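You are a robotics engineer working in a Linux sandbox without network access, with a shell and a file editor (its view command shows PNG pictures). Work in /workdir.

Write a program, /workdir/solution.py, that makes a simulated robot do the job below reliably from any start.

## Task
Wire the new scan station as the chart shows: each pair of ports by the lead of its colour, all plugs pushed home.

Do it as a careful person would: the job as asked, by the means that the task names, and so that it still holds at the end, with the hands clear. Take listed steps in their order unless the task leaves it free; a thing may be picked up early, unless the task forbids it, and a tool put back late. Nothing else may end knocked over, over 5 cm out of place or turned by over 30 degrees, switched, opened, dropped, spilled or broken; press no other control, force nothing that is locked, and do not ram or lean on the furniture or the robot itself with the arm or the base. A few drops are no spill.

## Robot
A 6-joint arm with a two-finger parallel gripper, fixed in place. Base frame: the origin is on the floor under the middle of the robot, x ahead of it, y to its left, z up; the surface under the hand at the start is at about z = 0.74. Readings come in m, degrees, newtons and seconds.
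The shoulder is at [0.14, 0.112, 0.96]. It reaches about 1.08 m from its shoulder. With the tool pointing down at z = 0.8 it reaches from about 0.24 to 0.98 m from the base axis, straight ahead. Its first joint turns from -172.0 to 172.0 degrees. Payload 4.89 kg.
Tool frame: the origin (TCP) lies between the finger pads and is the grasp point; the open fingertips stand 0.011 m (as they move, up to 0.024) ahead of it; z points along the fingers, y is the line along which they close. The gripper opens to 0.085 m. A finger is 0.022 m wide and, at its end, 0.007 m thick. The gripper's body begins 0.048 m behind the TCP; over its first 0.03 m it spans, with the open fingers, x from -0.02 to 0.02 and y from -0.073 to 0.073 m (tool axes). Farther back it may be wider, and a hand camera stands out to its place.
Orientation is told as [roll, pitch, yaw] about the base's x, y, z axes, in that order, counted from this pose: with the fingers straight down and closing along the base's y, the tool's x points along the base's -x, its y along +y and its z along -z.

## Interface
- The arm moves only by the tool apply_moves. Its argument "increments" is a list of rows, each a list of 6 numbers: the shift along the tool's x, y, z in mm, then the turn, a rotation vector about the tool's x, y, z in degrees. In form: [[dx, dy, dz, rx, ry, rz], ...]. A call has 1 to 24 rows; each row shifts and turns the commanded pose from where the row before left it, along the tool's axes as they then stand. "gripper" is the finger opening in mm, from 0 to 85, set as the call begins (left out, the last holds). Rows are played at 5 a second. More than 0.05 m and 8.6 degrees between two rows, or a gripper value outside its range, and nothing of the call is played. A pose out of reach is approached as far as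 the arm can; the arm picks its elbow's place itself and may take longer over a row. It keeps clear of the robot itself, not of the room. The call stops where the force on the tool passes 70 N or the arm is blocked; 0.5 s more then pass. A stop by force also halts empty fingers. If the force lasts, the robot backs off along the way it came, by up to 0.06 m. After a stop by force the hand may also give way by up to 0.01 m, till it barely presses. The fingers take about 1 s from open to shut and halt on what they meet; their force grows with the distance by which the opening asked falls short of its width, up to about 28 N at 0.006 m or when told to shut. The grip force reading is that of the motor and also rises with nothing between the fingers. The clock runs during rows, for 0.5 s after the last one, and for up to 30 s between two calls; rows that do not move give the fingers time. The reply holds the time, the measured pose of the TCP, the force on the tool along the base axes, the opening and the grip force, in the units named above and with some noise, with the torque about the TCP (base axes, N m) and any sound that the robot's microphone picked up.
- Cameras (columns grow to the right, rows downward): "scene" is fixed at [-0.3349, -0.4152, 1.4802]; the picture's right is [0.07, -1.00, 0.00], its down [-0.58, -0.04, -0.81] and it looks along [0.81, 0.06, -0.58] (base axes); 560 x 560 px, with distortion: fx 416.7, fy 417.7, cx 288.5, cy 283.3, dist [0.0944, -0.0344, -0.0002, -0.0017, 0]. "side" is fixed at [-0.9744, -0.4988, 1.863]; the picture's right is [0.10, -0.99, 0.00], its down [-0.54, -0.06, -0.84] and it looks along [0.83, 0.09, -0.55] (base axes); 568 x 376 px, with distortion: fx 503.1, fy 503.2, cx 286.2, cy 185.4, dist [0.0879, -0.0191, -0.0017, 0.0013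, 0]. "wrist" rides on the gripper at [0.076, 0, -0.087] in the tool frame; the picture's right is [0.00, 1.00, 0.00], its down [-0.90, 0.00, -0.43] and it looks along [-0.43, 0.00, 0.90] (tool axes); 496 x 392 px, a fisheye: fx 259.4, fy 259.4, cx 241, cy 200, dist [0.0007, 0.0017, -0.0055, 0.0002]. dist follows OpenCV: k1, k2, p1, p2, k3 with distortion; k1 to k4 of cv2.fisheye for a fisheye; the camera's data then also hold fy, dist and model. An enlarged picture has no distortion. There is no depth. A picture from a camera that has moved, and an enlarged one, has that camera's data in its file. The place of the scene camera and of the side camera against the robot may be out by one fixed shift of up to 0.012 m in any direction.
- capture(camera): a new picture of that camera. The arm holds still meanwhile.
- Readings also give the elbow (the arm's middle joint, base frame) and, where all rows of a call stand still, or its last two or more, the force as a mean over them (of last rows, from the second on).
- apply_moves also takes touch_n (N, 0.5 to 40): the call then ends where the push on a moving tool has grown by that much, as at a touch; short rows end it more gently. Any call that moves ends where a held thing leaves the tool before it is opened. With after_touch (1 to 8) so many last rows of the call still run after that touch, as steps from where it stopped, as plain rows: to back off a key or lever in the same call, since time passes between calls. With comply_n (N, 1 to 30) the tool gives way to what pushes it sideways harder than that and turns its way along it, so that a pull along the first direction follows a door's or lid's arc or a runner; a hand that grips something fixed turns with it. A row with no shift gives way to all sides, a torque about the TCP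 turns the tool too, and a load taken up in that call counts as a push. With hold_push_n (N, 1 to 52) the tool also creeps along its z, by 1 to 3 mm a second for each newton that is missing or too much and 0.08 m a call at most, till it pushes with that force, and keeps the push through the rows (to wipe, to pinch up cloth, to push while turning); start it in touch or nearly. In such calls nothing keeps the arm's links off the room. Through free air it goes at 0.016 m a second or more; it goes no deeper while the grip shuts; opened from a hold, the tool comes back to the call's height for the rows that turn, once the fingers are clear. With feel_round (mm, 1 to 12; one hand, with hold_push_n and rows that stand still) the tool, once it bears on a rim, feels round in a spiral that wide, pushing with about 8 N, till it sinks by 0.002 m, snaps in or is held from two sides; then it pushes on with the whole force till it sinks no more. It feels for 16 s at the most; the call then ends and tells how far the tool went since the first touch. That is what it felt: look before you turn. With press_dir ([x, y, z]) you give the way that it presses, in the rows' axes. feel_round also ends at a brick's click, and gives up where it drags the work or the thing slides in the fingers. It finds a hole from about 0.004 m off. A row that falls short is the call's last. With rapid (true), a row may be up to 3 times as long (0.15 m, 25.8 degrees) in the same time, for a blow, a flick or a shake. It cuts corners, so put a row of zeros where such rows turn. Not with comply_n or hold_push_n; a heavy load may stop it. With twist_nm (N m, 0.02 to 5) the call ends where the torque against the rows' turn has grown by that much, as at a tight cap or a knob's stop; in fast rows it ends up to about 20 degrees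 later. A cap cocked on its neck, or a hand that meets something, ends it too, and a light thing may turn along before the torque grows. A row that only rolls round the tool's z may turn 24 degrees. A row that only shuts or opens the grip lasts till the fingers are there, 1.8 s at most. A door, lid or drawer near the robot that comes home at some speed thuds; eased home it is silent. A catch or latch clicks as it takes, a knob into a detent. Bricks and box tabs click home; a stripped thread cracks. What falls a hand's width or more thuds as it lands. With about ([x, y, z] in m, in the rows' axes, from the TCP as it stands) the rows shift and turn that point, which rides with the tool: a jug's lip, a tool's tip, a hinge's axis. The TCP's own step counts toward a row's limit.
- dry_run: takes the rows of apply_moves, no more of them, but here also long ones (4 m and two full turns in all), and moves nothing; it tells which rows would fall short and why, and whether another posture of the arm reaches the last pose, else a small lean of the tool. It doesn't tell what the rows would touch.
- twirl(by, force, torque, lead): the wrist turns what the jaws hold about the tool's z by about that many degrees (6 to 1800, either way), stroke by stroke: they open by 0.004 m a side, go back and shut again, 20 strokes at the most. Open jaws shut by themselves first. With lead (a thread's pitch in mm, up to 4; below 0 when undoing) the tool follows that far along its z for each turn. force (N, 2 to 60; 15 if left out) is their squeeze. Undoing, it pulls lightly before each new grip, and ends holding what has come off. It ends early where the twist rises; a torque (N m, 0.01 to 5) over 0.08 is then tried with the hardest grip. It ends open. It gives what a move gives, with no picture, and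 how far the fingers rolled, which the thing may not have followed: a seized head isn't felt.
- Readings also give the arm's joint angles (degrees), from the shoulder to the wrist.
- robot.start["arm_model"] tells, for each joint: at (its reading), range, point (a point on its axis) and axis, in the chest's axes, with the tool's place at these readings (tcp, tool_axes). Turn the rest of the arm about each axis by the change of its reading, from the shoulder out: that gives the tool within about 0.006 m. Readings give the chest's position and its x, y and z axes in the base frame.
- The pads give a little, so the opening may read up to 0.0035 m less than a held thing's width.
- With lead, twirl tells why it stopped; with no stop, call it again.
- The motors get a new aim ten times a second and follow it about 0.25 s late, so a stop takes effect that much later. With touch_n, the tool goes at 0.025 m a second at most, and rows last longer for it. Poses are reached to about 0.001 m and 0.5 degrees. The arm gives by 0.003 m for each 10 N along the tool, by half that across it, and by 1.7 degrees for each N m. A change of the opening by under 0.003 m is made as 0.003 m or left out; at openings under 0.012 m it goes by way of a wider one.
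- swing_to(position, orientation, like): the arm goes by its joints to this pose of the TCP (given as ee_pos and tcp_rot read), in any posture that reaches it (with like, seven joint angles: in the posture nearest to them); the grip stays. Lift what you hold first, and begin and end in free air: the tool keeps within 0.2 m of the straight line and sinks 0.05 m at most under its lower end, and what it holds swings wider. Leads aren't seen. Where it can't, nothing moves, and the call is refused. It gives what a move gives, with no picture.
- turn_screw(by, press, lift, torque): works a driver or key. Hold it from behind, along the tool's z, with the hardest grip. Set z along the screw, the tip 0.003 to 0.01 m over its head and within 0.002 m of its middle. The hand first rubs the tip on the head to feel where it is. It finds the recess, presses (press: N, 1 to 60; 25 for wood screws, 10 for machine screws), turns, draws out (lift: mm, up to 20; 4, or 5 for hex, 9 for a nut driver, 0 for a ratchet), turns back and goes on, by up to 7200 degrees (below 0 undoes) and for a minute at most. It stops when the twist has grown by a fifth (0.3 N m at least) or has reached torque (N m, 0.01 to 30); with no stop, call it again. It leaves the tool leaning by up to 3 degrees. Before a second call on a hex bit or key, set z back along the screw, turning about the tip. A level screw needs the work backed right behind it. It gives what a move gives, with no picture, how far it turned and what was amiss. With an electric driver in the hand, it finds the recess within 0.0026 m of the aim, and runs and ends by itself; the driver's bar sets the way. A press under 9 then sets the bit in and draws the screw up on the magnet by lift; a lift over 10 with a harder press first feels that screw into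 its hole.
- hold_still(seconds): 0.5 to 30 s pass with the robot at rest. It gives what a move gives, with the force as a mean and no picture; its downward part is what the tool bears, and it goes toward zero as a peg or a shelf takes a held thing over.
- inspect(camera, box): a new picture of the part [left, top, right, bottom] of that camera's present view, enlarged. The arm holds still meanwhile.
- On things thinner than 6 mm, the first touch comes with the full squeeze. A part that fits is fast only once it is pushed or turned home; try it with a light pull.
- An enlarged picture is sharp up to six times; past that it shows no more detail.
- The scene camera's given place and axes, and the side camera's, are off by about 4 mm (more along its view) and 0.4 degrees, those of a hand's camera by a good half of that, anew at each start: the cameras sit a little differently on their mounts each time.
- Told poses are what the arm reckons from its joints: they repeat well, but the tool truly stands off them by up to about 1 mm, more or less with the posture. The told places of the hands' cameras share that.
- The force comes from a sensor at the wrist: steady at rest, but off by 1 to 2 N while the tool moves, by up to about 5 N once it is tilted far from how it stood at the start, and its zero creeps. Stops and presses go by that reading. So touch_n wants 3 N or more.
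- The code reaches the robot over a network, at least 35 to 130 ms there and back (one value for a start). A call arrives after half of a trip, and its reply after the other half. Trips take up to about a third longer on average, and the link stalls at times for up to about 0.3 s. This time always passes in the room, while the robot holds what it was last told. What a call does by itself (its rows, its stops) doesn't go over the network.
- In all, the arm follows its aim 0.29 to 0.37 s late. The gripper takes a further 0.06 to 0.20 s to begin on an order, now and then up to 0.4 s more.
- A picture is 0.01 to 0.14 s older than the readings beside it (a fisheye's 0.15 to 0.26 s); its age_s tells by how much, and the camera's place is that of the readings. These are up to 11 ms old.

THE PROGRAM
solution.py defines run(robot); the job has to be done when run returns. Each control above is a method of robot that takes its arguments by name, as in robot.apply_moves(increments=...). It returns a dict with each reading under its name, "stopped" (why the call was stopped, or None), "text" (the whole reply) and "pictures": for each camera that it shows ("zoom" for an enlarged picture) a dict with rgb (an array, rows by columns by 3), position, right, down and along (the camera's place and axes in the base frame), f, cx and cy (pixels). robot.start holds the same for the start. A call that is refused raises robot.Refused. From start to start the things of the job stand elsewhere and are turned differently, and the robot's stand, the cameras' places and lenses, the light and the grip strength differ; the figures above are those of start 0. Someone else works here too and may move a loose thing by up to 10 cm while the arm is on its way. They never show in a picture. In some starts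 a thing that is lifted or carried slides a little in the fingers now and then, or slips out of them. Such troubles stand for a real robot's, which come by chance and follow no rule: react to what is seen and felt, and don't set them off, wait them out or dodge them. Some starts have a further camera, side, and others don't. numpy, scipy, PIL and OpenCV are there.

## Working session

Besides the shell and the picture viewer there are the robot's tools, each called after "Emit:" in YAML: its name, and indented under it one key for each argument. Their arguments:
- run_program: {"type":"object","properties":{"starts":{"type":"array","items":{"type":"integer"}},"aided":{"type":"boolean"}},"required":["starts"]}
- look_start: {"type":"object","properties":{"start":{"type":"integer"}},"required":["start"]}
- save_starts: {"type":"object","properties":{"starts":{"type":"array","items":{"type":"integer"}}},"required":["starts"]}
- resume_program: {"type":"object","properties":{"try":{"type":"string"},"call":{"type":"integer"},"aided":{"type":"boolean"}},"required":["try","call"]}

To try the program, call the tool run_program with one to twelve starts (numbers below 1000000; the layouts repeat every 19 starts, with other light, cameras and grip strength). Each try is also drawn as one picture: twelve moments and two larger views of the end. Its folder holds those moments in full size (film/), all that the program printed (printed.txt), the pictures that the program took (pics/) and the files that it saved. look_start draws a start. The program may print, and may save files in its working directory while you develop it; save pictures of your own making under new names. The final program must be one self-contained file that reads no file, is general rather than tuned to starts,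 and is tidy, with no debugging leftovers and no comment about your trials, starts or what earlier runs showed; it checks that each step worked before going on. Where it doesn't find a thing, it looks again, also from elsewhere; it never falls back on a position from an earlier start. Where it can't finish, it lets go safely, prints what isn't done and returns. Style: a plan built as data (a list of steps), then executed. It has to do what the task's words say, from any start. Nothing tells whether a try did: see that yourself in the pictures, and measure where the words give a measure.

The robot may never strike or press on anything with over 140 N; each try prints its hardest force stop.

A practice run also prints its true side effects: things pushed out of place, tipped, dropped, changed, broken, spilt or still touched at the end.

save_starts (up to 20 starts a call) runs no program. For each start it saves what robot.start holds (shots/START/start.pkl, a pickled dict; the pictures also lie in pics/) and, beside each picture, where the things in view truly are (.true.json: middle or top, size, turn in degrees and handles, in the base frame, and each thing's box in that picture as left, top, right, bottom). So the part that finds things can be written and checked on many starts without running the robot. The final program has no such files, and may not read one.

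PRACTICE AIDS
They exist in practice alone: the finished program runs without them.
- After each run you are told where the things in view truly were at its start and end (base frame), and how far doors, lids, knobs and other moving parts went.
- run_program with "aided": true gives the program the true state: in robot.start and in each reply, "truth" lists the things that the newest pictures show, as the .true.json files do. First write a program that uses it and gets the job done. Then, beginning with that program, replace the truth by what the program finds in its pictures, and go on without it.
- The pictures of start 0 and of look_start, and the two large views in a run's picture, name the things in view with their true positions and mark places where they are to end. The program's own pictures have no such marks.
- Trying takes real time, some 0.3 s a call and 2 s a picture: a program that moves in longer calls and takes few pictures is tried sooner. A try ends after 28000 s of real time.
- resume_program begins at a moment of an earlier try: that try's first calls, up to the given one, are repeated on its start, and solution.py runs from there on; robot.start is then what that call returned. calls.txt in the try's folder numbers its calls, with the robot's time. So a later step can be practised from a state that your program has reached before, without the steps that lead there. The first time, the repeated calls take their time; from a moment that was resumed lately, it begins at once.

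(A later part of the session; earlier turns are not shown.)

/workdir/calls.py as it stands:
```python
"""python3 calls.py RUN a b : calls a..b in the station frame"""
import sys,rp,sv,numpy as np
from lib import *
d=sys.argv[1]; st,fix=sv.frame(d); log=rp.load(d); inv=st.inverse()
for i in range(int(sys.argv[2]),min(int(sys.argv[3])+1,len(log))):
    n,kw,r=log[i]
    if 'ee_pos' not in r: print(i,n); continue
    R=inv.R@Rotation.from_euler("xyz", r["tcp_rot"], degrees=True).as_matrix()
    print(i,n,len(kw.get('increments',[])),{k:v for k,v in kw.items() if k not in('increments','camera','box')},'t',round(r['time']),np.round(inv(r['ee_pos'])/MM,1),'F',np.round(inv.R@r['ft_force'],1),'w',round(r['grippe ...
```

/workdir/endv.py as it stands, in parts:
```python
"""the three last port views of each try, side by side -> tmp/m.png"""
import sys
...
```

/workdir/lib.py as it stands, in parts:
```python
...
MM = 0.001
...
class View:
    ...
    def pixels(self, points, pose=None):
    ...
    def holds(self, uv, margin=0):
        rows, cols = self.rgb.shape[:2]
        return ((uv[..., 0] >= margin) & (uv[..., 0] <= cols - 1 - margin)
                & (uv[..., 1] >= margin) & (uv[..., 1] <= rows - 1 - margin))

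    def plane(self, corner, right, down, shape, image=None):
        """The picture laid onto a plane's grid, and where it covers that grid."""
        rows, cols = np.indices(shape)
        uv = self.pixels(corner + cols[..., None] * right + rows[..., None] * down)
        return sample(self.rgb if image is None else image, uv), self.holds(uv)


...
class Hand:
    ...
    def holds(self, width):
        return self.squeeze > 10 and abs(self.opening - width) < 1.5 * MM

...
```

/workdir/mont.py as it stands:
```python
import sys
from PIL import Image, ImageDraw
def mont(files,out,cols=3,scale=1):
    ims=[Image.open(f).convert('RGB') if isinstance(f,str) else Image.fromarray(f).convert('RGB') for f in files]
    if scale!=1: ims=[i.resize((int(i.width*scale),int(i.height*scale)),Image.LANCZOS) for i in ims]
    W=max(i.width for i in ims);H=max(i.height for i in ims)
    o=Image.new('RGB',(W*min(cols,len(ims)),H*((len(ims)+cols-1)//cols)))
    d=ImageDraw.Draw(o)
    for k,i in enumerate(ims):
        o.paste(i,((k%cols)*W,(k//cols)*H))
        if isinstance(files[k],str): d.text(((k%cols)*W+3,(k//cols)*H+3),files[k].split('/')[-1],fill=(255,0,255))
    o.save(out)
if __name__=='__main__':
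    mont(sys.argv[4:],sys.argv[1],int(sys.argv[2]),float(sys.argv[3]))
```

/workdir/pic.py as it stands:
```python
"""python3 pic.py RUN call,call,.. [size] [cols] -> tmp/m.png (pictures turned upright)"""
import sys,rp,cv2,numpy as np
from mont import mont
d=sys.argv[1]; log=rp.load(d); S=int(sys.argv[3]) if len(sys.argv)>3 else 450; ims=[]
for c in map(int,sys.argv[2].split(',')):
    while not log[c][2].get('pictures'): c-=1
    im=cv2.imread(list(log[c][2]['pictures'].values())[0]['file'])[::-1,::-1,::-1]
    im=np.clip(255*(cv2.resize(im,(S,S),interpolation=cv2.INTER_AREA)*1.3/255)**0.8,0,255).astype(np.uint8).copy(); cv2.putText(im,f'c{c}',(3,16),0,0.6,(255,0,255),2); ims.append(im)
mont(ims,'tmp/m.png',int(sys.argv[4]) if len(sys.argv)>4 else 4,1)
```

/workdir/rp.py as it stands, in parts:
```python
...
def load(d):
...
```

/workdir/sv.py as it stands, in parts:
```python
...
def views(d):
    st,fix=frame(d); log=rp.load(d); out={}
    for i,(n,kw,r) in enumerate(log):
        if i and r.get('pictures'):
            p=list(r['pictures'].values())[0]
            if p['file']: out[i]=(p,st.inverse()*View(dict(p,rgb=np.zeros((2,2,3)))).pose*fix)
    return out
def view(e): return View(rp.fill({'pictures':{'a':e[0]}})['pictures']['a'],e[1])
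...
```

View /workdir/tmp/sv.png

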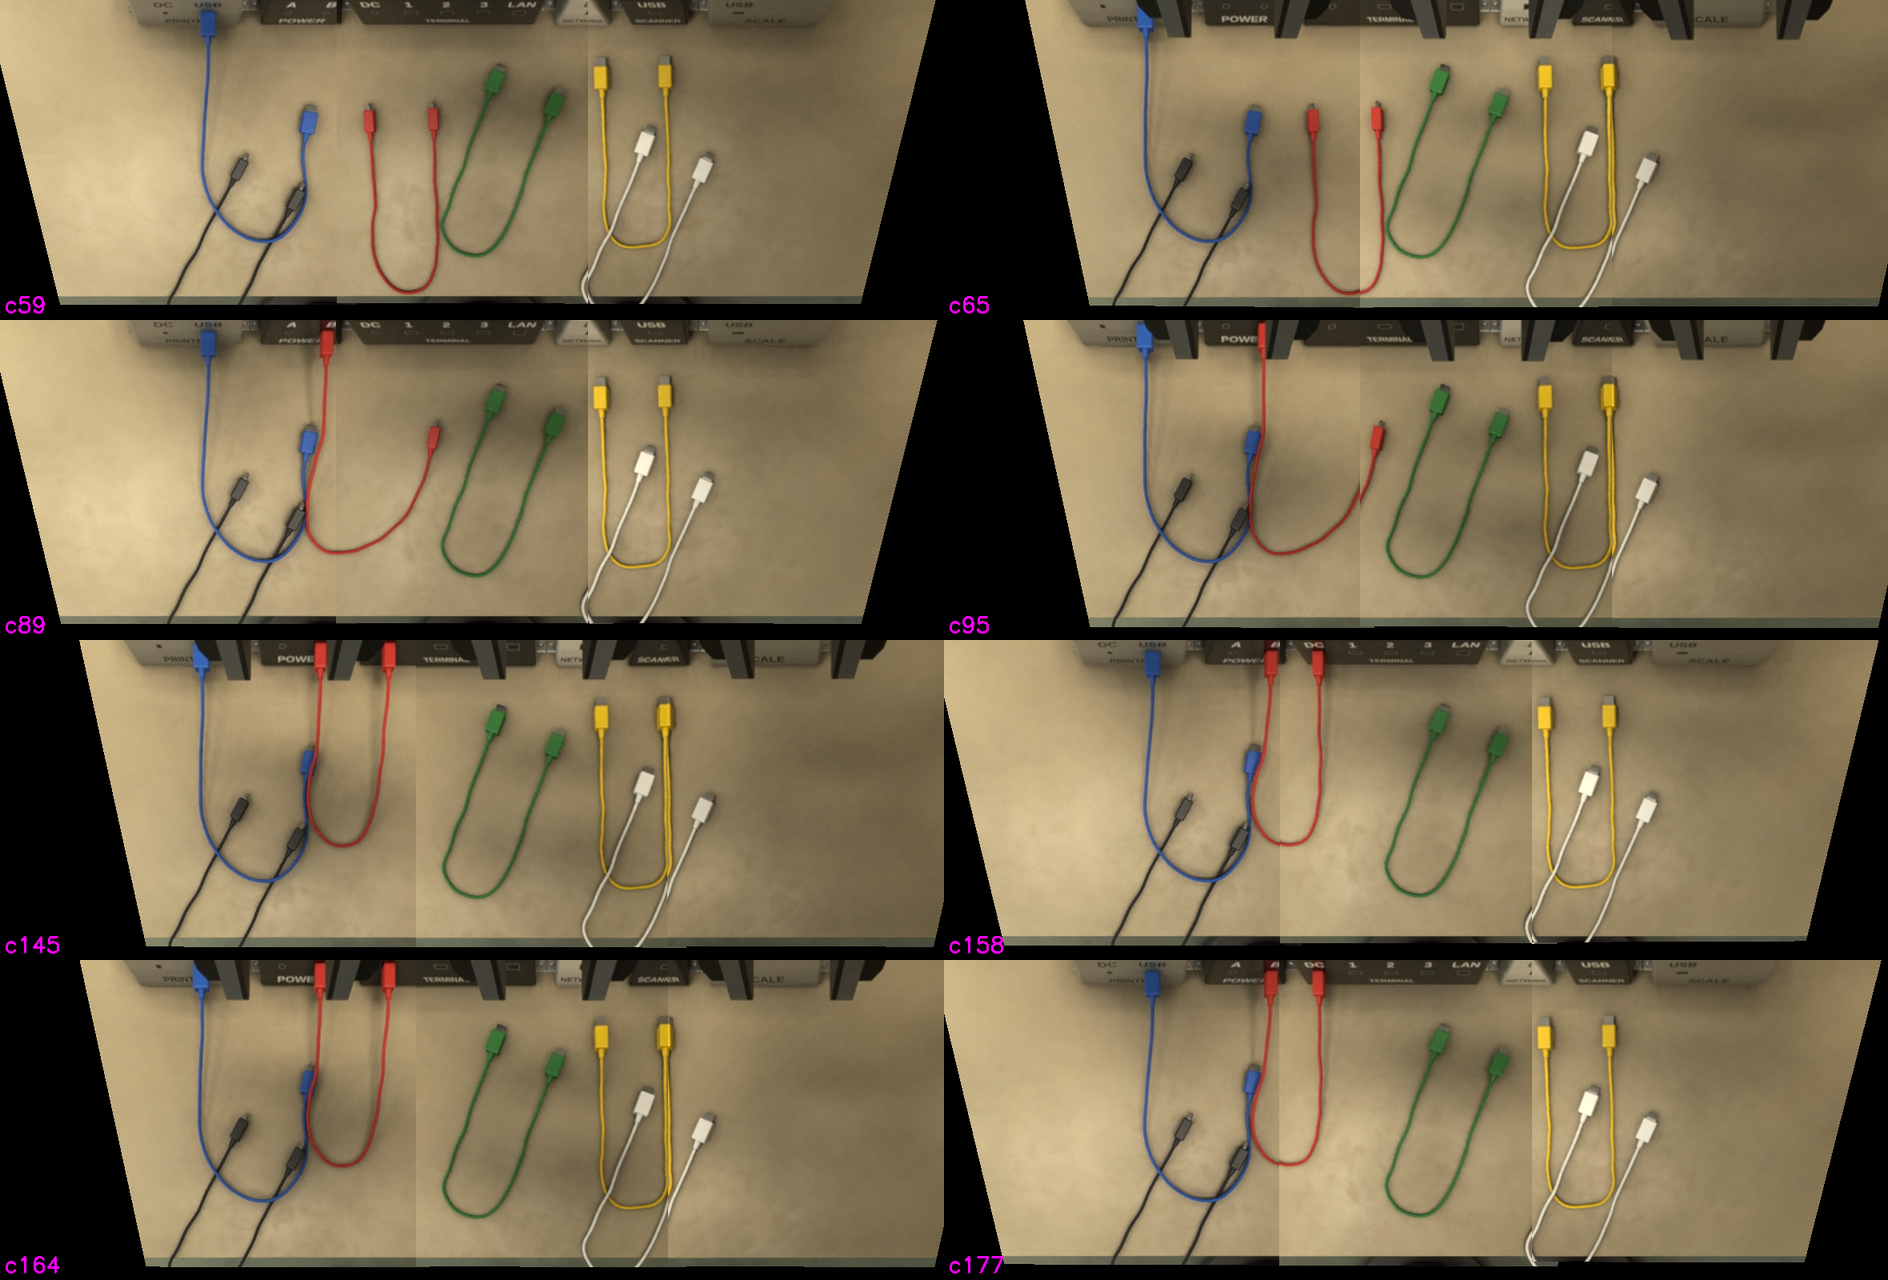

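```bash
cd /workdir && cat > t14.py <<'E'
"""python3 t14.py RUN PORTX : the port's plug in all views from above"""
import sys
from sv import *
d=sys.argv[1]; x=float(sys.argv[2])*MM; A=views(d); ims=[]
for i,e in A.items():
    if e[1].p[2]>0.25 and abs(e[1].R[2,2])>0.85 and abs(e[1].p[0]-x)<0.16 and i>int(sys.argv[3]):
        v=view(e)
        if not v.holds(v.pixels([x,-.014,.045]),10): continue
        a,ok=v.plane(np.array([x-.03,.015,.045]),np.array([.0004,0,0]),np.array([0,-.0004,0]),(260,150))
        a=np.clip(a*1.5,0,255).astype(np.uint8).copy(); cv2.putText(a,f'c{i}',(3,250),0,0.6,(255,0,255),2); ims.append(a)
mont(ims,'tmp/m.png',11,1)
E
python3 t14.py runs/014_start760008 -163 80; sed -n '/c244/,/c283/p' runs/014_start760008/dbg.txt | grep -v "spots\|order" | cut -c1-150
```

```text
[c244 t404]  above [-172.72 -122.3     5.5 ] [79.8  0.   0. ] 0.69 moved [1.28 0.7  0.  ]
[c244 t404]  room 12 -10.85 Effort(grips=2, tugs=[3, 5, 4, 6, 3], hindered=False)
[c244 t404]  tug (24, 2, 0, 45, 24, -7.0, 12.0)
[c247 t411]  landed True [-0.56 -0.64 -0.44]
[c248 t417]  cord 4.0
[c259 t436] == blue TERMINAL 1 [-216.  -119.     5.5]
[c261 t441]  above [-214.76 -118.93    5.5 ] [79.5  0.   0. ] 1.0 moved [1.24 0.07 0.  ]
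[c261 t441]  room 12 18.11 Effort(grips=2, tugs=[3, 5, 4, 6, 3, 2], hindered=False)
[c263 t444]  close [-214.97 -118.97    5.43] [79.4  0.6  0.1] 1.0
[c265 t448]  landed True [ 0.01  0.54 -0.31]
[c266 t450]  grip 18.0 [-2.33  0.08 22.15]
[c269 t456]  held [0.09 0.59 0.06] [-0.2 -0.3 -0. ] 1.0
[c269 t456]  port True [-0.11  0.    0.14]
[c273 t463]  push 3.08 [ 0.42 -8.49  1.5 ] set()
[c274 t465]  push 8.24 [ 0.85 -7.64  1.9 ] {'snap'}
[c275 t466]  push 9.65 [  1.06 -12.66   3.1 ] {'snap'}
[c276 t468]  push 9.72 [  0.63 -17.32   3.6 ] {'snap'}
[c277 t470]  ease 9.66 [-0.   -2.55  1.2 ] {'snap'}
[c285 t482] == black PRINTER DC [-247.  -175.     6.5]
[c287 t487]  above [-246.41 -174.31    6.5 ] [60.4  0.   0. ] 1.0 moved [0.59 0.69 0.  ]
[c287 t487]  room 12 6.78 Effort(grips=1, tugs=[], hindered=False)
[c289 t490]  close [-246.29 -173.67    6.5 ] [60.1 -0.1  0.5] 1.0
[c292 t496]  landed True [-0.04  0.14 -0.45]
[c293 t498]  grip 13.2 [-2.95  0.89 21.14]
[c296 t504]  held [0.27 0.05 0.08] [-0.3  0.3 -0.1] 1.0
[c296 t504]  port True [0.22 0.   0.46]
[c300 t510]  push 4.07 [ 2.4  -5.37  0.6 ] set()
[c301 t512]  push 6.51 [  2.83 -12.3    0.6 ] set()
[c302 t514]  push 11.24 [  3.25 -12.59  -0.4 ] {'snap'}
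[c303 t516]  push 11.21 [  4.17 -17.33   0.6 ] {'snap'}
[c304 t517]  ease 11.21 [ 2.47 -2.05 -2.4 ] {'snap'}
[c312 t529] == black POWER A [-214.  -188.     6.5]
[c314 t534]  above [-213.73 -187.68    6.5 ] [51.3  0.   0. ] 0.99 moved [0.27 0.32 0.  ]
[c314 t534]  room 12 3.58 Effort(grips=1, tugs=[], hindered=False)
[c316 t537]  close [-213.47 -187.64    6.39] [51.   0.1  0.3] 0.98
[c318 t542]  landed True [-0.29  0.05 -0.06]
[c319 t544]  grip 12.8 [-3.2  -0.23 21.7 ]
[c322 t549]  held [0.62 0.46 0.13] [-0.6  0.5 -0.1] 0.93
[c322 t549]  port True [0.   0.   0.24]
[c324 t553]  push 3.64 [ 1.2  -3.32 -0.1 ] set()
[c325 t555]  push 6.32 [  1.13 -10.75   0.3 ] set()
[c326 t557]  push 10.89 [  3.04 -12.94   0.2 ] {'snap'}
[c327 t558]  push 10.92 [  3.81 -17.68   1.3 ] {'snap'}
[c328 t560]  ease 10.93 [ 2.97 -1.13 -2.1 ] {'snap'}
[c336 t572] == green TERMINAL 3 [ 59.  -73.    5.5]
[c338 t575]  above [ 58.81 -71.57   5.5 ] [68.7  0.   0. ] 1.0 moved [-0.19  1.43  0.  ]
[c338 t575]  room 12 27.86 Effort(grips=1, tugs=[], hindered=False)
[c340 t578]  close [ 58.54 -71.72   5.49] [68.9  0.2 -0.3] 1.0
[c342 t582]  landed True [-0.16 -0.42  0.19]
[c343 t584]  grip 18.0 [-3.31  0.07 22.84]
[c346 t589]  held [ 0.25 -0.07  0.15] [ 0.1 -0.4 -0.1] 1.0
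[c346 t589]  port True [0.24 0.   0.  ]
[c350 t596]  push 3.11 [ 0.35 -6.86  1.5 ] set()
[c351 t598]  push 5.54 [  1.27 -13.72   3.7 ] set()
[c352 t599]  push 9.81 [  1.9  -16.62   3.2 ] {'snap'}
[c353 t601]  ease 9.86 [ 1.84 -3.68  0.8 ] {'snap'}
[c361 t614] == yellow TERMINAL LAN [192. -68.   7.]
[c363 t618]  above [190.99 -68.18   7.  ] [91.5  0.   0. ] 1.0 moved [-1.01 -0.18  0.  ]
[c363 t618]  room 12 24.11 Effort(grips=1, tugs=[], hindered=False)
[c365 t621]  close [191.27 -67.87   7.08] [91.4  0.5 -0. ] 0.84
[c367 t626]  landed True [ 0.7  -0.82 -0.04]
[c368 t628]  grip 16.1 [-3.95  0.82 21.79]
[c371 t633]  held [-0.02  0.28  0.  ] [-0.  -0.1  0.2] 1.0
[c371 t633]  port True [0.03 0.   0.08]
[c373 t637]  push 3.71 [ 0.07 -2.05 -1.  ] set()
[c374 t639]  push 7.71 [ 0.21 -6.43  1.9 ] set()
[c375 t641]  push 12.59 [-0.5  -7.28  2.2 ] {'snap'}
[c376 t643]  push 13.72 [ -0.07 -13.36   3.3 ] {'snap'}
[c377 t644]  ease 13.68 [ 0.49 -4.17  1.5 ] {'snap'}
[c378 t645]  ease 13.61 [-0.35 -0.07  0.4 ] {'snap'}
[c386 t658] == yellow NETWORK LAN [271. -66.   7.]
[c388 t662]  above [271.2  -65.59   7.  ] [86.7  0.   0. ] 1.0 moved [0.2  0.41 0.  ]
[c388 t662]  room 12 35.77 Effort(grips=1, tugs=[], hindered=False)
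[c390 t665]  close [271.19 -65.24   7.07] [86.7  0.6  0. ] 0.98
[c392 t669]  landed True [-0.11 -0.79  0.46]
[c393 t672]  grip 16.1 [-3.73 -0.14 22.26]
[c396 t677]  held [0.18 0.53 0.14] [ 0.  -0.3  0.1] 1.0
[c396 t677]  port True [-0.18  0.    0.14]
[c400 t684]  push 4.12 [-0.64 -4.88  0.5 ] set()
[c401 t685]  push 7.84 [ 1.06 -7.85  0.5 ] set()
[c402 t687]  push 12.61 [ 1.34 -8.27  0.9 ] {'snap'}
[c403 t689]  push 13.74 [ -0.   -14.42   2.5 ] {'snap'}
[c404 t690]  ease 13.71 [ 0.07 -1.77 -0.4 ] {'snap'}
[c412 t702] == white TERMINAL 2 [ 239.  -132.     5.5]
[c414 t707]  above [ 238.52 -132.27    5.5 ] [34.8  0.   0. ] 1.0 moved [-0.48 -0.27  0.  ]
[c414 t707]  room 12 27.92 Effort(grips=1, tugs=[], hindered=False)
[c416 t711]  close [ 238.47 -132.13    5.48] [34.5  0.4  0.1] 1.0
[c418 t715]  landed True [-0.47 -0.29  0.29]
[c419 t717]  grip 18.0 [-3.37  0.1  22.88]
[c422 t724]  held [0.4  0.32 0.21] [-0.1 -0.1  0.2] 1.0
[c422 t724]  port True [0.09 0.   0.02]
[c426 t730]  push 2.5 [ 0.21 -5.59  1.9 ] set()
[c427 t732]  push 5.04 [ -0.36 -14.64   2.8 ] set()
[c428 t734]  push 9.21 [ -0.07 -14.07   3.3 ] {'snap'}
[c429 t735]  ease 9.26 [-0.   -2.97  1.2 ] {'snap'}
[c437 t748] == green SCANNER USB [ 133.  -102.     5.5]
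[c439 t752]  above [ 133.81 -100.67    5.5 ] [70.9  0.   0. ] 1.0 moved [0.81 1.33 0.  ]
[c439 t752]  room 28 2.39 Effort(grips=1, tugs=[], hindered=False)
[c441 t756]  close [ 133.17 -100.46    5.35] [70.8 -0.6  0.4] 0.99
[c443 t760]  landed True [0.25 0.12 0.42]
[c444 t762]  grip 18.0 [-1.27  0.17 26.44]
[c447 t767]  held [0.08 0.39 0.07] [-0.5 -0.3  0.1] 1.0
[c447 t767]  port True [ 0.01  0.   -0.05]
[c451 t774]  push 2.57 [-0.   -8.06  0.9 ] set()
[c452 t776]  push 5.17 [ -1.21 -14.21   1.5 ] set()
[c453 t778]  push 9.34 [ -1.84 -17.82   1.9 ] {'snap'}
[c454 t779]  ease 9.37 [-1.34 -3.89 -0.2 ] {'snap'}
[c462 t791] == white SCALE USB [ 265.  -181.     5.5]
[c464 t796]  above [ 264.29 -181.85    5.5 ] [11.7  0.   0. ] 0.98 moved [-0.71 -0.85  0.  ]
[c464 t796]  room 12 26.6 Effort(grips=1, tugs=[], hindered=False)
[c466 t800]  close [ 264.3  -181.63    5.47] [11.6  0.3 -0.1] 1.0
[c468 t805]  landed True [ 0.38  0.43 -0.01]
[c469 t807]  grip 18.0 [-2.4  -0.36 22.57]
[c472 t813]  held [0.33 0.26 0.23] [-0.8 -0.3 -0.6] 0.97
[c472 t813]  port True [0.   0.   0.24]
[c476 t820]  push 3.18 [ 0.63 -8.27  0.5 ] set()
[c477 t822]  push 5.4 [  1.55 -14.99   1.6 ] set()
[c478 t824]  push 9.39 [  0.56 -19.23   1.8 ] {'snap'}
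[c479 t825]  ease 9.41 [ 0.78 -0.64 -0.9 ] {'snap'}
[c483 t831]  in port SCANNER USB [0.11 0.54 0.  ] [89.7  0.   0. ] 1.0
[c483 t831]  in port NETWORK LAN [-0.36  0.6   0.  ] [90.5  0.   0. ] 1.0
[c483 t831]  in port SCALE USB [-0.49  0.43  0.  ] [89.7  0.   0. ] 0.97
[c485 t834]  in port TERMINAL 1 [-0.39  0.36  0.  ] [90.2  0.   0. ] 1.0
[c485 t834]  in port TERMINAL DC [-0.08  0.51  0.  ] [90.2  0.   0. ] 1.0
[c485 t834]  in port TERMINAL 3 [-0.39  0.62  0.  ] [90.3  0.   0. ] 0.99
[c485 t834]  in port TERMINAL LAN [-0.35  0.26  0.  ] [90.1  0.   0. ] 1.0
[c485 t834]  in port TERMINAL 2 [0.02 0.26 0.  ] [90.2  0.   0. ] 1.0
[c487 t837]  in port PRINTER DC [0.14 0.69 0.  ] [90.4  0.   0. ] 1.0
[c487 t837]  in port POWER A [0.12 0.94 0.  ] [90.6  0.   0. ] 0.98
[c487 t837]  in port PRINTER USB [-0.17  0.73  0.  ] [90.5  0.   0. ] 1.0
[c487 t837]  in port POWER B [-1.41 -1.65  0.  ] [85.7  0.   0. ] 1.0
[c489 t839]  in port POWER B [-0.86 -1.01  0.  ] [86.7  0.   0. ] 1.0
```

View /workdir/tmp/m.png

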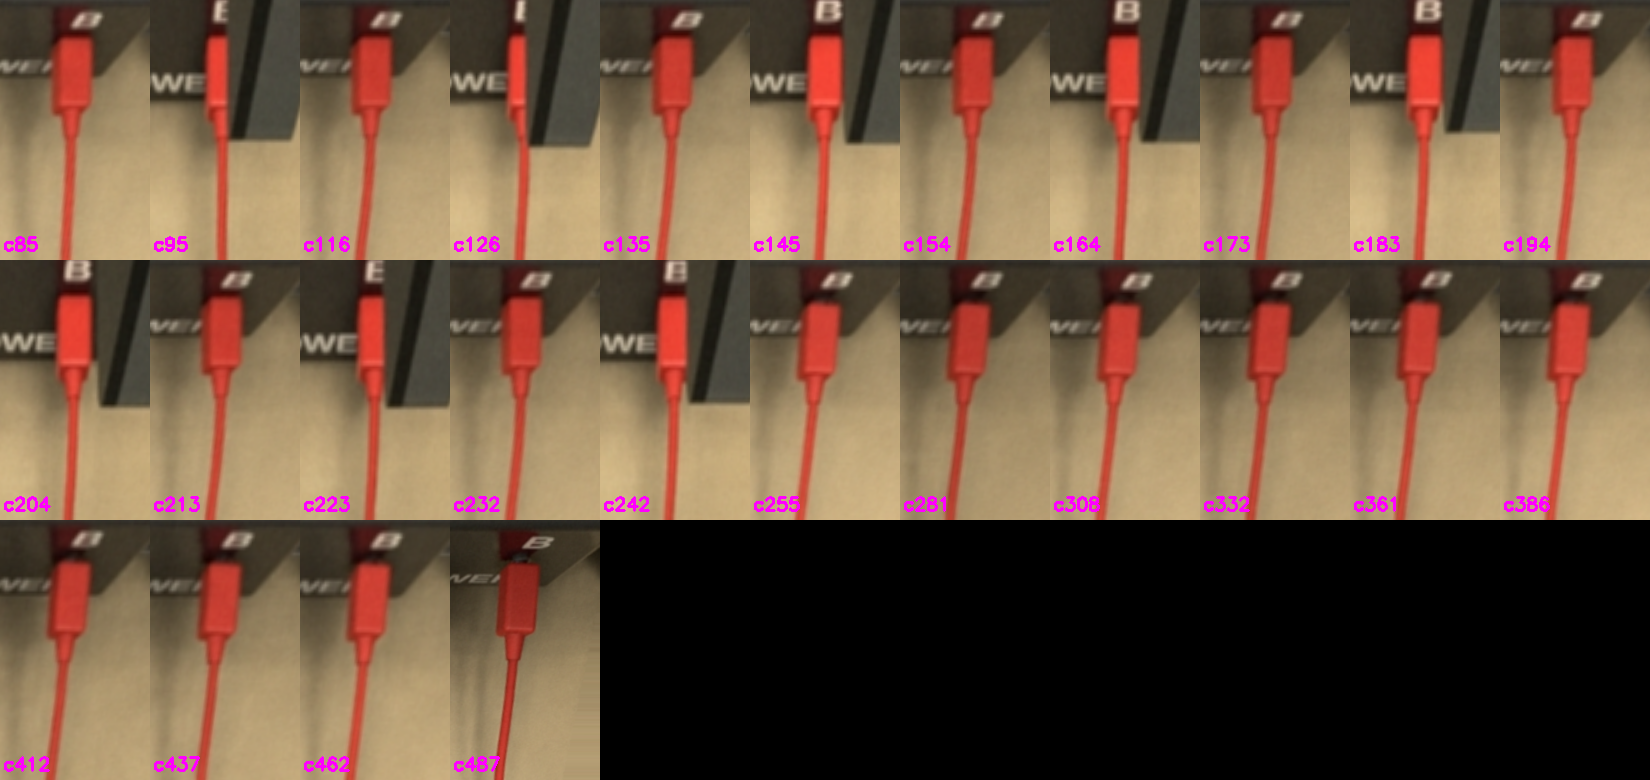

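```bash
cd /workdir && python3 calls.py runs/014_start760008 244 254 | cut -c1-200; python3 - <<'E'
import json
L=json.load(open('runs/014_start760008/log.json'))
for i in range(246,253): print(i,L[i][2].get('heard'),L[i][2]['text'][-260:].replace('\n',' | '))
E
python3 pic.py runs/014_start760008 244,261,489 560 3; python3 calls.py runs/014_start23459 570 582 | cut -c1-200
```

```text
244 inspect
245 apply_moves 8 {'gripper': 16.0} t 407 [-177.1 -206.6   70.7] F [ 0.1 -0.1  1.4] w 16.1 0.1  
246 apply_moves 4 {} t 409 [-176.6 -194.6   43.4] F [0.1 0.2 1.3] w 16.1 0.0  
247 apply_moves 8 {'touch_n': 6} t 411 [-178.2 -188.6   27.1] F [-0.4 -0.8  1.6] w 16.1 0.1  
248 apply_moves 4 {'gripper': 0.0} t 417 [-178.1 -188.6   27.2] F [-0.5 -0.6  1.2] w 4.0 37.6  
249 apply_moves 10 {} t 420 [-221.5 -188.    31.3] F [ 4.3 10.7  3.7] w 5.3 38.1  
250 apply_moves 3 {} t 422 [-221.6 -190.    30.4] F [ 4.7 13.2  4.1] w 5.5 37.6  
251 apply_moves 4 {'gripper': 16.0} t 425 [-220.7 -186.8   32.1] F [-0.4  0.6  1.7] w 15.6 0.2  
252 apply_moves 5 {'gripper': 16.0} t 426 [-221.8 -214.1   72.2] F [ 0.3 -0.1  1.2] w 15.6 0.0  
253 apply_moves 3 {'gripper': 16.0} t 428 [-218.9 -207.5   75.3] F [-0.8 -0.9  1. ] w 15.6 0.1  
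254 apply_moves 10 {} t 431 [-301.1 -106.8  367.2] F [0.  1.  0.4] w 15.6 0.1  
246 None e: 0.0 | joint angles: [-36.8, 30.3, 0.0, 127.7, 181.9, 91.5, 3.2] | elbow: [0.236, -0.1231, 1.3269] | joints allow a turn about the tool's z of: [170.0, -170.0] | chest position: [0.0001, 0.0001, 0.9601] | chest axes: [[1.0, 0.0, 0.0], [0.0, 1.0, 0.0], [0.0, 0.0, 1.0]]
247 None e: 0.1 | joint angles: [-36.7, 33.3, 0.0, 126.6, 183.9, 91.6, 3.3] | elbow: [0.2511, -0.1342, 1.315] | joints allow a turn about the tool's z of: [170.0, -170.0] | chest position: [0.0001, 0.0001, 0.9601] | chest axes: [[1.0, 0.0, 0.0], [0.0, 1.0, 0.0], [0.0, 0.0, 1.0]]
248 None  37.6 | joint angles: [-36.9, 33.3, 0.0, 126.8, 184.3, 91.1, 2.9] | elbow: [0.2511, -0.1348, 1.3151] | joints allow a turn about the tool's z of: [170.0, -170.0] | chest position: [0.0001, 0.0001, 0.9601] | chest axes: [[1.0, 0.0, 0.0], [0.0, 1.0, 0.0], [0.0, 0.0, 1.0]]
249 None les: [-31.4, 34.0, 0.0, 123.6, 181.8, 94.0, 8.0] | elbow: [0.2659, -0.1179, 1.3119] | joints allow a turn about the tool's z of: [160.0, -180.0] | chest position: [0.0001, -0.0001, 0.9601] | chest axes: [[1.0, 0.0, -0.0001], [0.0, 1.0, 0.0002], [0.0001, -0.0002, 1.0]]
250 None ngles: [-31.4, 34.0, 0.0, 123.9, 182.4, 93.8, 7.9] | elbow: [0.267, -0.1181, 1.312] | joints allow a turn about the tool's z of: [160.0, -180.0] | chest position: [0.0002, -0.0001, 0.9601] | chest axes: [[1.0, 0.0, -0.0001], [0.0, 1.0, 0.0003], [0.0001, -0.0003, 1.0]]
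251 None ce: 0.2 | joint angles: [-31.4, 34.3, 0.0, 123.8, 183.2, 94.3, 8.1] | elbow: [0.2679, -0.119, 1.311] | joints allow a turn about the tool's z of: [160.0, -180.0] | chest position: [0.0001, 0.0001, 0.9601] | chest axes: [[1.0, 0.0, 0.0], [0.0, 1.0, 0.0], [0.0, 0.0, 1.0]]
252 None : 0.0 | joint angles: [-31.1, 25.8, 0.0, 126.6, 175.6, 93.2, 8.3] | elbow: [0.2221, -0.0901, 1.3421] | joints allow a turn about the tool's z of: [160.0, -180.0] | chest position: [0.0001, 0.0001, 0.9601] | chest axes: [[1.0, 0.0, 0.0], [0.0, 1.0, 0.0], [0.0, 0.0, 1.0]]
570 apply_moves 10 {} t 1054 [ 36.4 -78.6 209.9] F [-0.4 -0.2  0.5] w 15.6 0.1  
571 inspect
572 apply_moves 17 {'gripper': 16.0} t 1059 [-81.2 -83.4  71.8] F [-0.2  1.3  0.4] w 15.6 0.0  
573 apply_moves 4 {} t 1061 [-69.3 -82.3  43. ] F [-0.4  1.2  1.7] w 15.6 0.0  
574 apply_moves 8 {'touch_n': 6} t 1063 [-62.4 -81.1  27.8] F [-0.8  2.3  2.1] w 15.6 0.2  
575 apply_moves 4 {'gripper': 0.0} t 1069 [-62.5 -81.   27.4] F [-0.5  2.9  2.6] w 3.7 9.8  
576 apply_moves 8 {} t 1072 [ -60.4 -112.1   30.2] F [-0.5  1.6  1.3] w 3.7 10.7  pop
577 apply_moves 4 {'gripper': 16.0} t 1073 [ -60.5 -112.    30.3] F [-0.2  1.8  1.1] w 16.3 0.0  
578 apply_moves 5 {'gripper': 16.0} t 1075 [ -80.4 -113.4   74.1] F [-0.1  1.1  0.4] w 16.3 0.1  
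579 apply_moves 17 {} t 1079 [-258.   -12.1  210.5] F [-0.7  0.  -0.1] w 16.3 0.0  
580 inspect
581 apply_moves 8 {} t 1082 [ -2.  -11.3 211.4] F [-1.   0.  -0.2] w 16.3 0.1  
582 inspect
```

View /workdir/tmp/m.png

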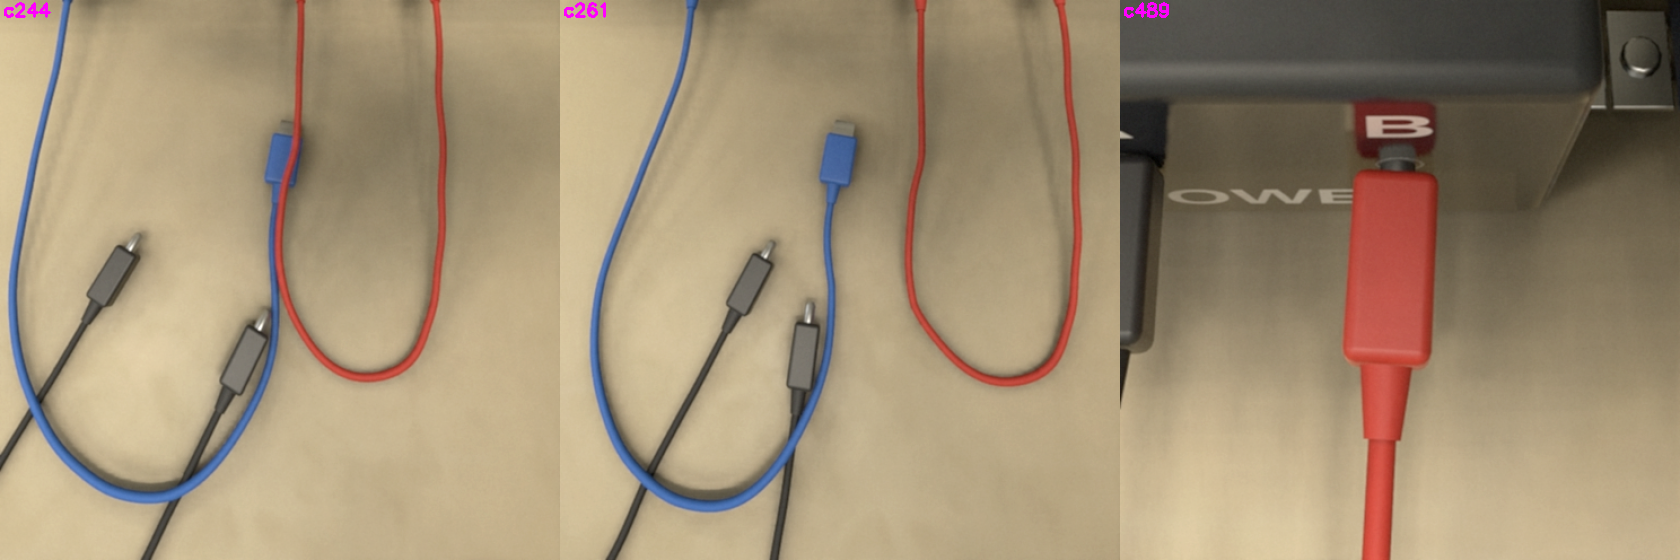

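```bash
cd /workdir && python3 sv.py runs/014_start23459 0,1,2,3,4,5,6,7,8,9,10,11
```

```text
[[24, 26, 28], [47, 49, 51], [72, 74, 76], [87, 89, 91], [112, 114, 116], [127, 129, 131], [142, 144, 146], [169, 171, 173], [184, 186, 188], [198, 200, 202], [213, 215, 217], [228, 230, 232], [254, 256, 258], [269, 271, 273], [295, 297, 299], [310, 312, 314], [325, 327, 329], [340, 342, 344], [355, 357, 359], [370, 372, 374], [387, 389, 391], [400, 402, 404], [417, 419, 421], [430, 432, 434], [447, 449, 451], [464, 466, 468], [479, 481, 483], [496, 498, 500], [513, 515, 517], [533, 535, 537], [548, 550, 552], [565, 567, 569], [588, 590, 592], [612, 614, 616], [637, 639, 641], [662, 664, 666], [688, 690, 692], [714, 716, 718], [738, 740, 742]]
```

View /workdir/tmp/sv.png

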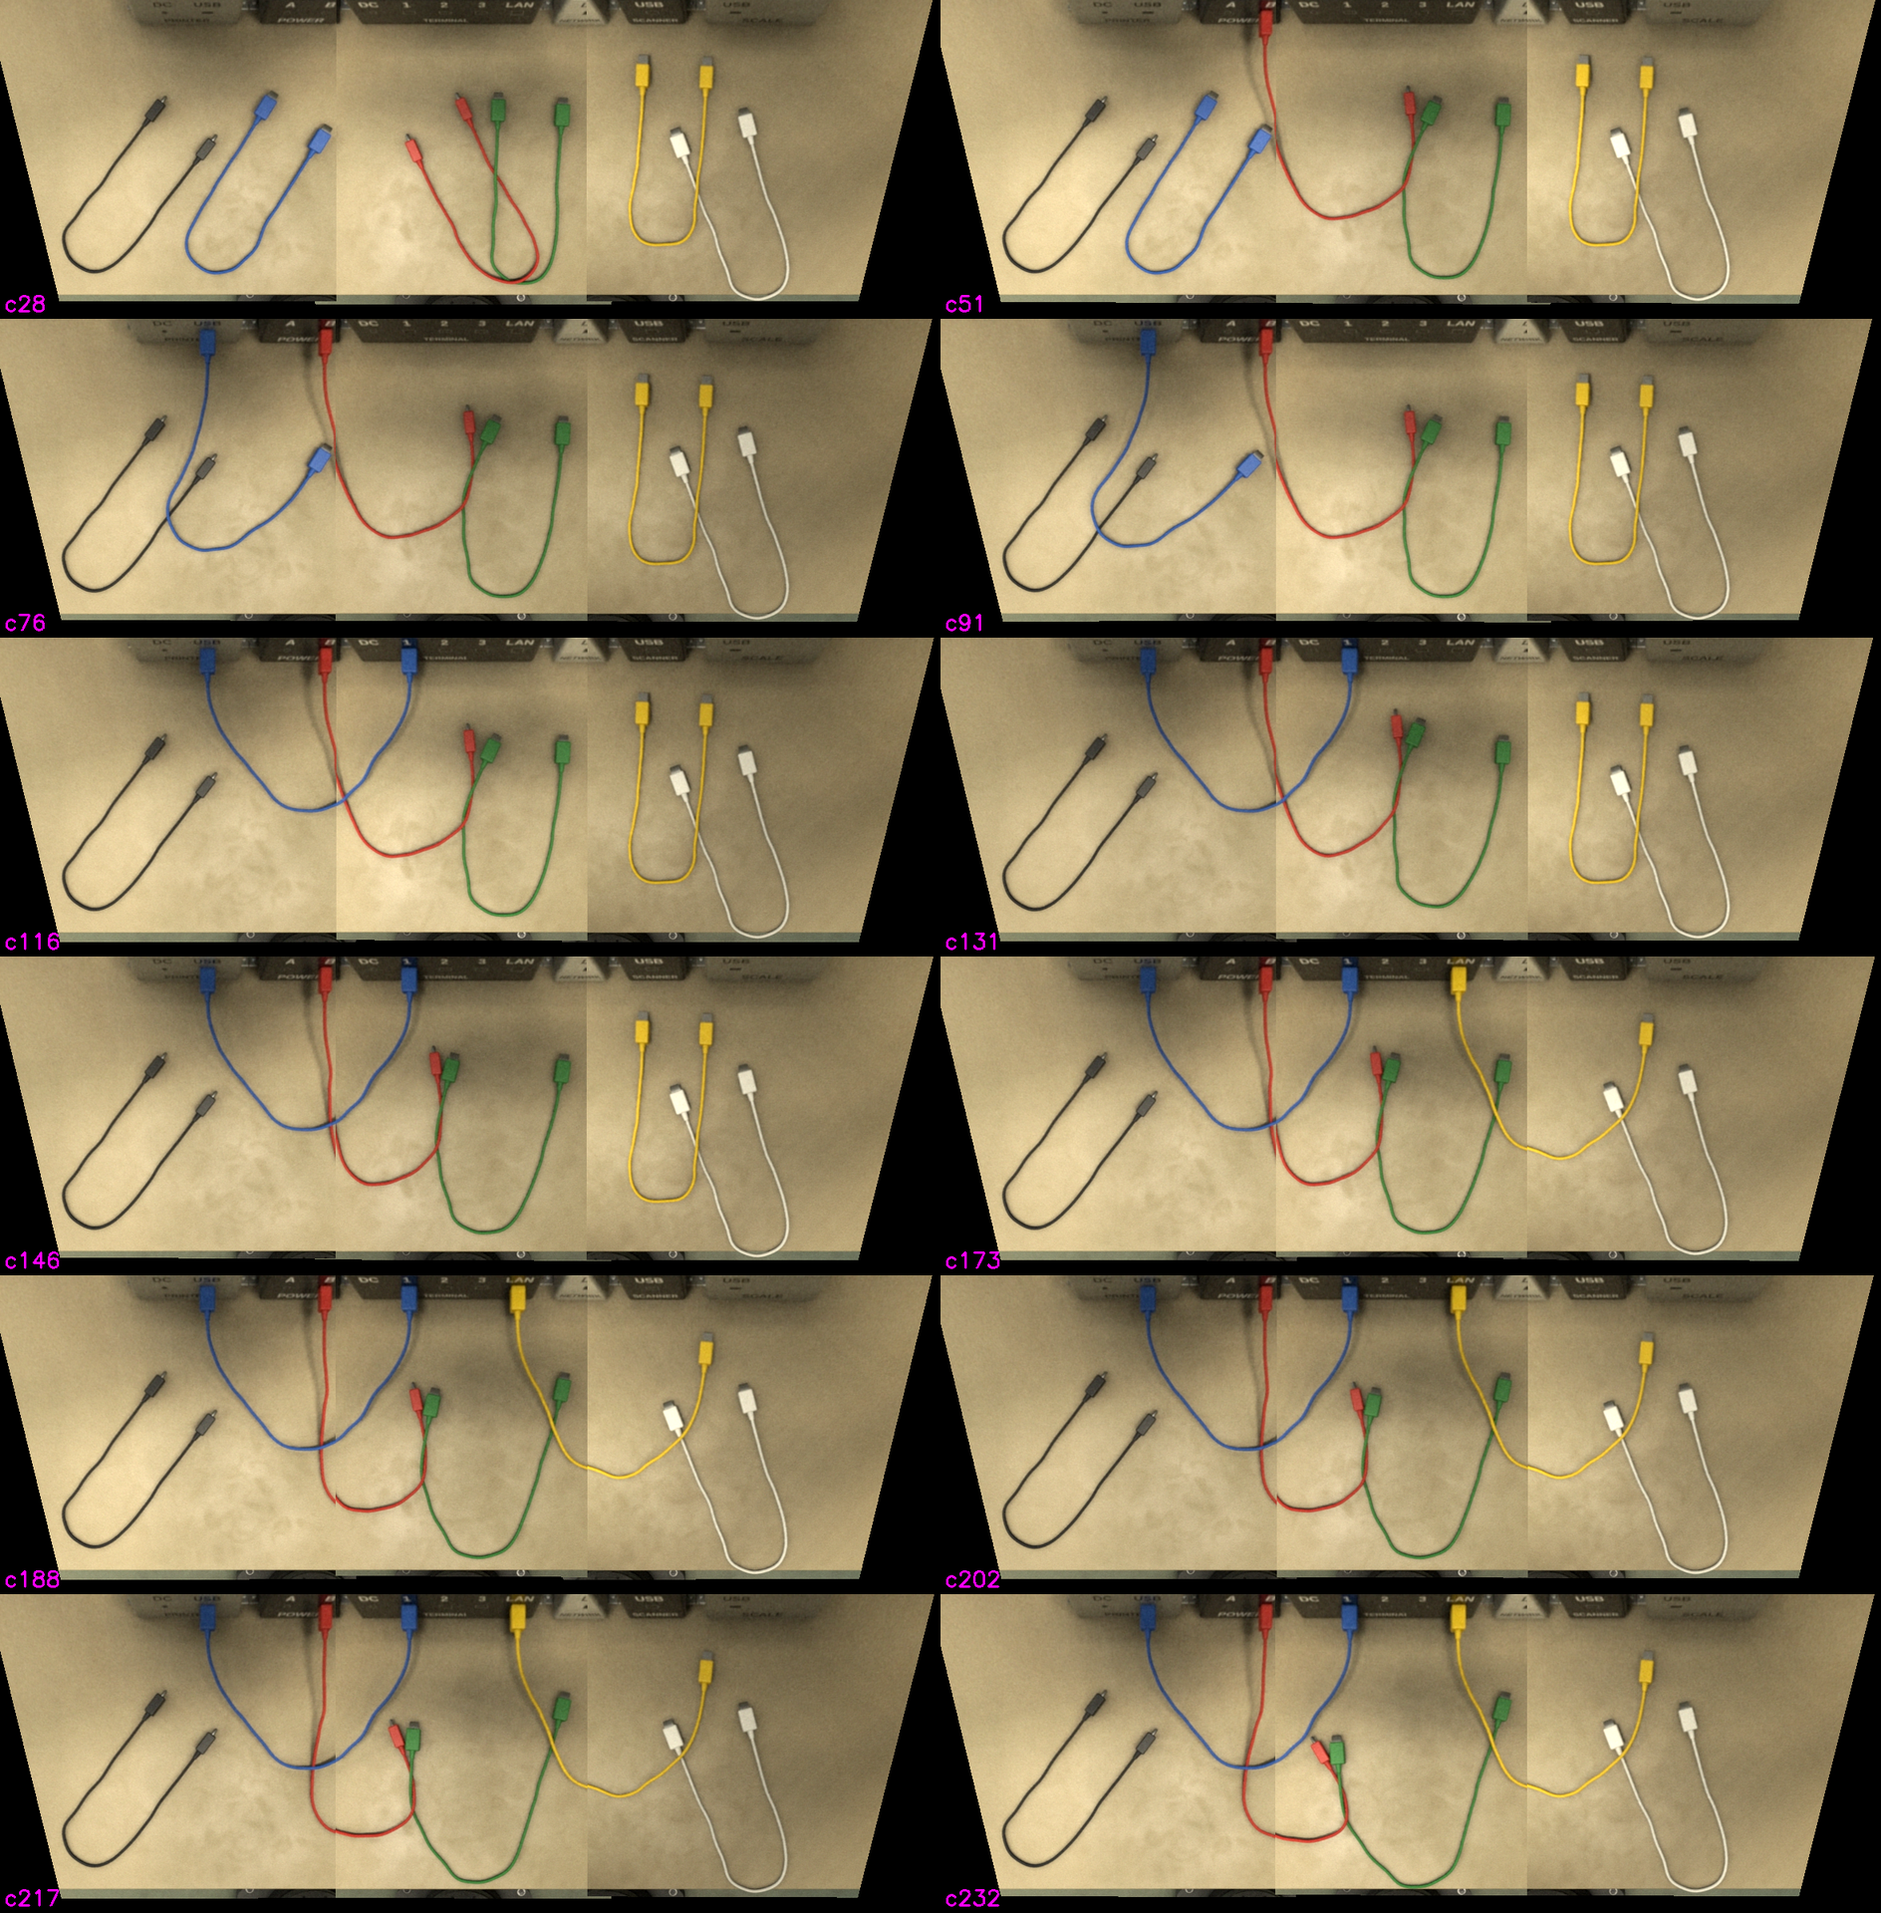

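```bash
cd /workdir && python3 sv.py runs/014_start23459 18,19,25,28,31,32 >/dev/null; cp tmp/sv.png tmp/sv1.png; python3 sv.py runs/014_start47516 0,3,5,7,9,12 > /dev/null; python3 -c "
import cv2,numpy as np
cv2.imwrite('tmp/sv.png',cv2.resize(np.vstack([cv2.imread('tmp/sv1.png'),cv2.imread('tmp/sv.png')]),None,fx=.85,fy=.85,interpolation=cv2.INTER_AREA))"; python3 calls.py runs/014_start23459 376 385 | cut -c1-220; python3 - <<'E'
import json
L=json.load(open('runs/014_start23459/log.json'))
for i in (377,379,380,382,384): print(i,L[i][2].get('tcp_rot'),L[i][2].get('joint angles'),L[i][2].get("joints allow a turn about the tool's z of"), L[i][2]['text'][:150].replace('\n',' | '))
print(L[0][2]['arm_model']['range'])
E
```

```text
376 inspect
377 apply_moves 24 {'gripper': 21.0} t 672 [ -18.8 -263.6  162.9] F [-0.9 -0.1 -0.4] w 20.7 0.1  
378 apply_moves 4 {'gripper': 21.0} t 674 [ -17.8 -264.3   76.8] F [-0.6 -0.2  0.2] w 20.7 0.0  
379 inspect
380 apply_moves 4 {} t 675 [ -18.9 -264.5   76. ] F [-0.4  0.3  0. ] w 20.7 0.0  
381 apply_moves 4 {} t 676 [ -19.8 -264.8   73.7] F [-0.8  0.   0.3] w 20.7 0.1  
382 apply_moves 4 {} t 677 [ -21.  -264.8   71.9] F [-1.   0.6 -0.1] w 20.7 0.0  
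383 apply_moves 4 {'gripper': 21.0} t 678 [ -20.9 -264.8   71.9] F [-1.2  0.4 -0.3] w 20.7 0.1  
384 apply_moves 5 {'gripper': 21.0} t 680 [ -18.5 -255.4  118.5] F [-0.6 -0.1 -0.6] w 20.7 0.0  
385 apply_moves 24 {} t 686 [-300.9  -99.8  362.7] F [-0.1  0.2 -0.3] w 20.7 0.1  
377 [1.6, -11.9, 111.0] [-64.3, 2.4, 0.0, 122.5, 112.9, 90.6, -175.4] [350.0, 0.0] time: 672.3 | ee_pos: [0.346, -0.2916, 0.9025] | tcp_rot: [1.6, -11.9, 111.0] | ft_force: [0.6, 0.7, -0.4] | wrist_torque: [-0.08, 0.08, 0.02] | gripper_width: 
379 None None None 4.63 times; it has an f, cx and cy of its own
380 [1.6, -11.9, 111.0] [-64.4, 12.1, 0.0, 128.4, 128.5, 90.6, -175.4] [350.0, 0.0] time: 675.0 | ee_pos: [0.3454, -0.2909, 0.8156] | tcp_rot: [1.6, -11.9, 111.0] | ft_force: [0.5, 0.1, 0.0] | wrist_torque: [-0.01, 0.07, 0.04] | gripper_width: 
382 [2.2, -12.0, 111.3] [-63.7, 12.7, 0.0, 128.4, 129.0, 91.2, -175.1] [350.0, 0.0] time: 676.9 | ee_pos: [0.3467, -0.2892, 0.8115] | tcp_rot: [2.2, -12.0, 111.3] | ft_force: [1.1, 0.3, -0.1] | wrist_torque: [-0.03, 0.15, 0.04] | gripper_width:
384 [2.2, -12.0, 111.3] [-63.7, 8.2, 0.0, 124.3, 120.3, 91.1, -175.1] [350.0, 0.0] time: 680.1 | ee_pos: [0.3516, -0.2976, 0.8581] | tcp_rot: [2.2, -12.0, 111.3] | ft_force: [0.4, 0.5, -0.6] | mean force: [0.32, 0.84, -0.32] | wrist_torque: [-
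[[-170.0, 170.0], [-95.0, 112.0], [0.0, 0.0], [2.0, 164.0], [-66.0, 273.0], [-170.0, 170.0], [-175.0, 175.0]]
```

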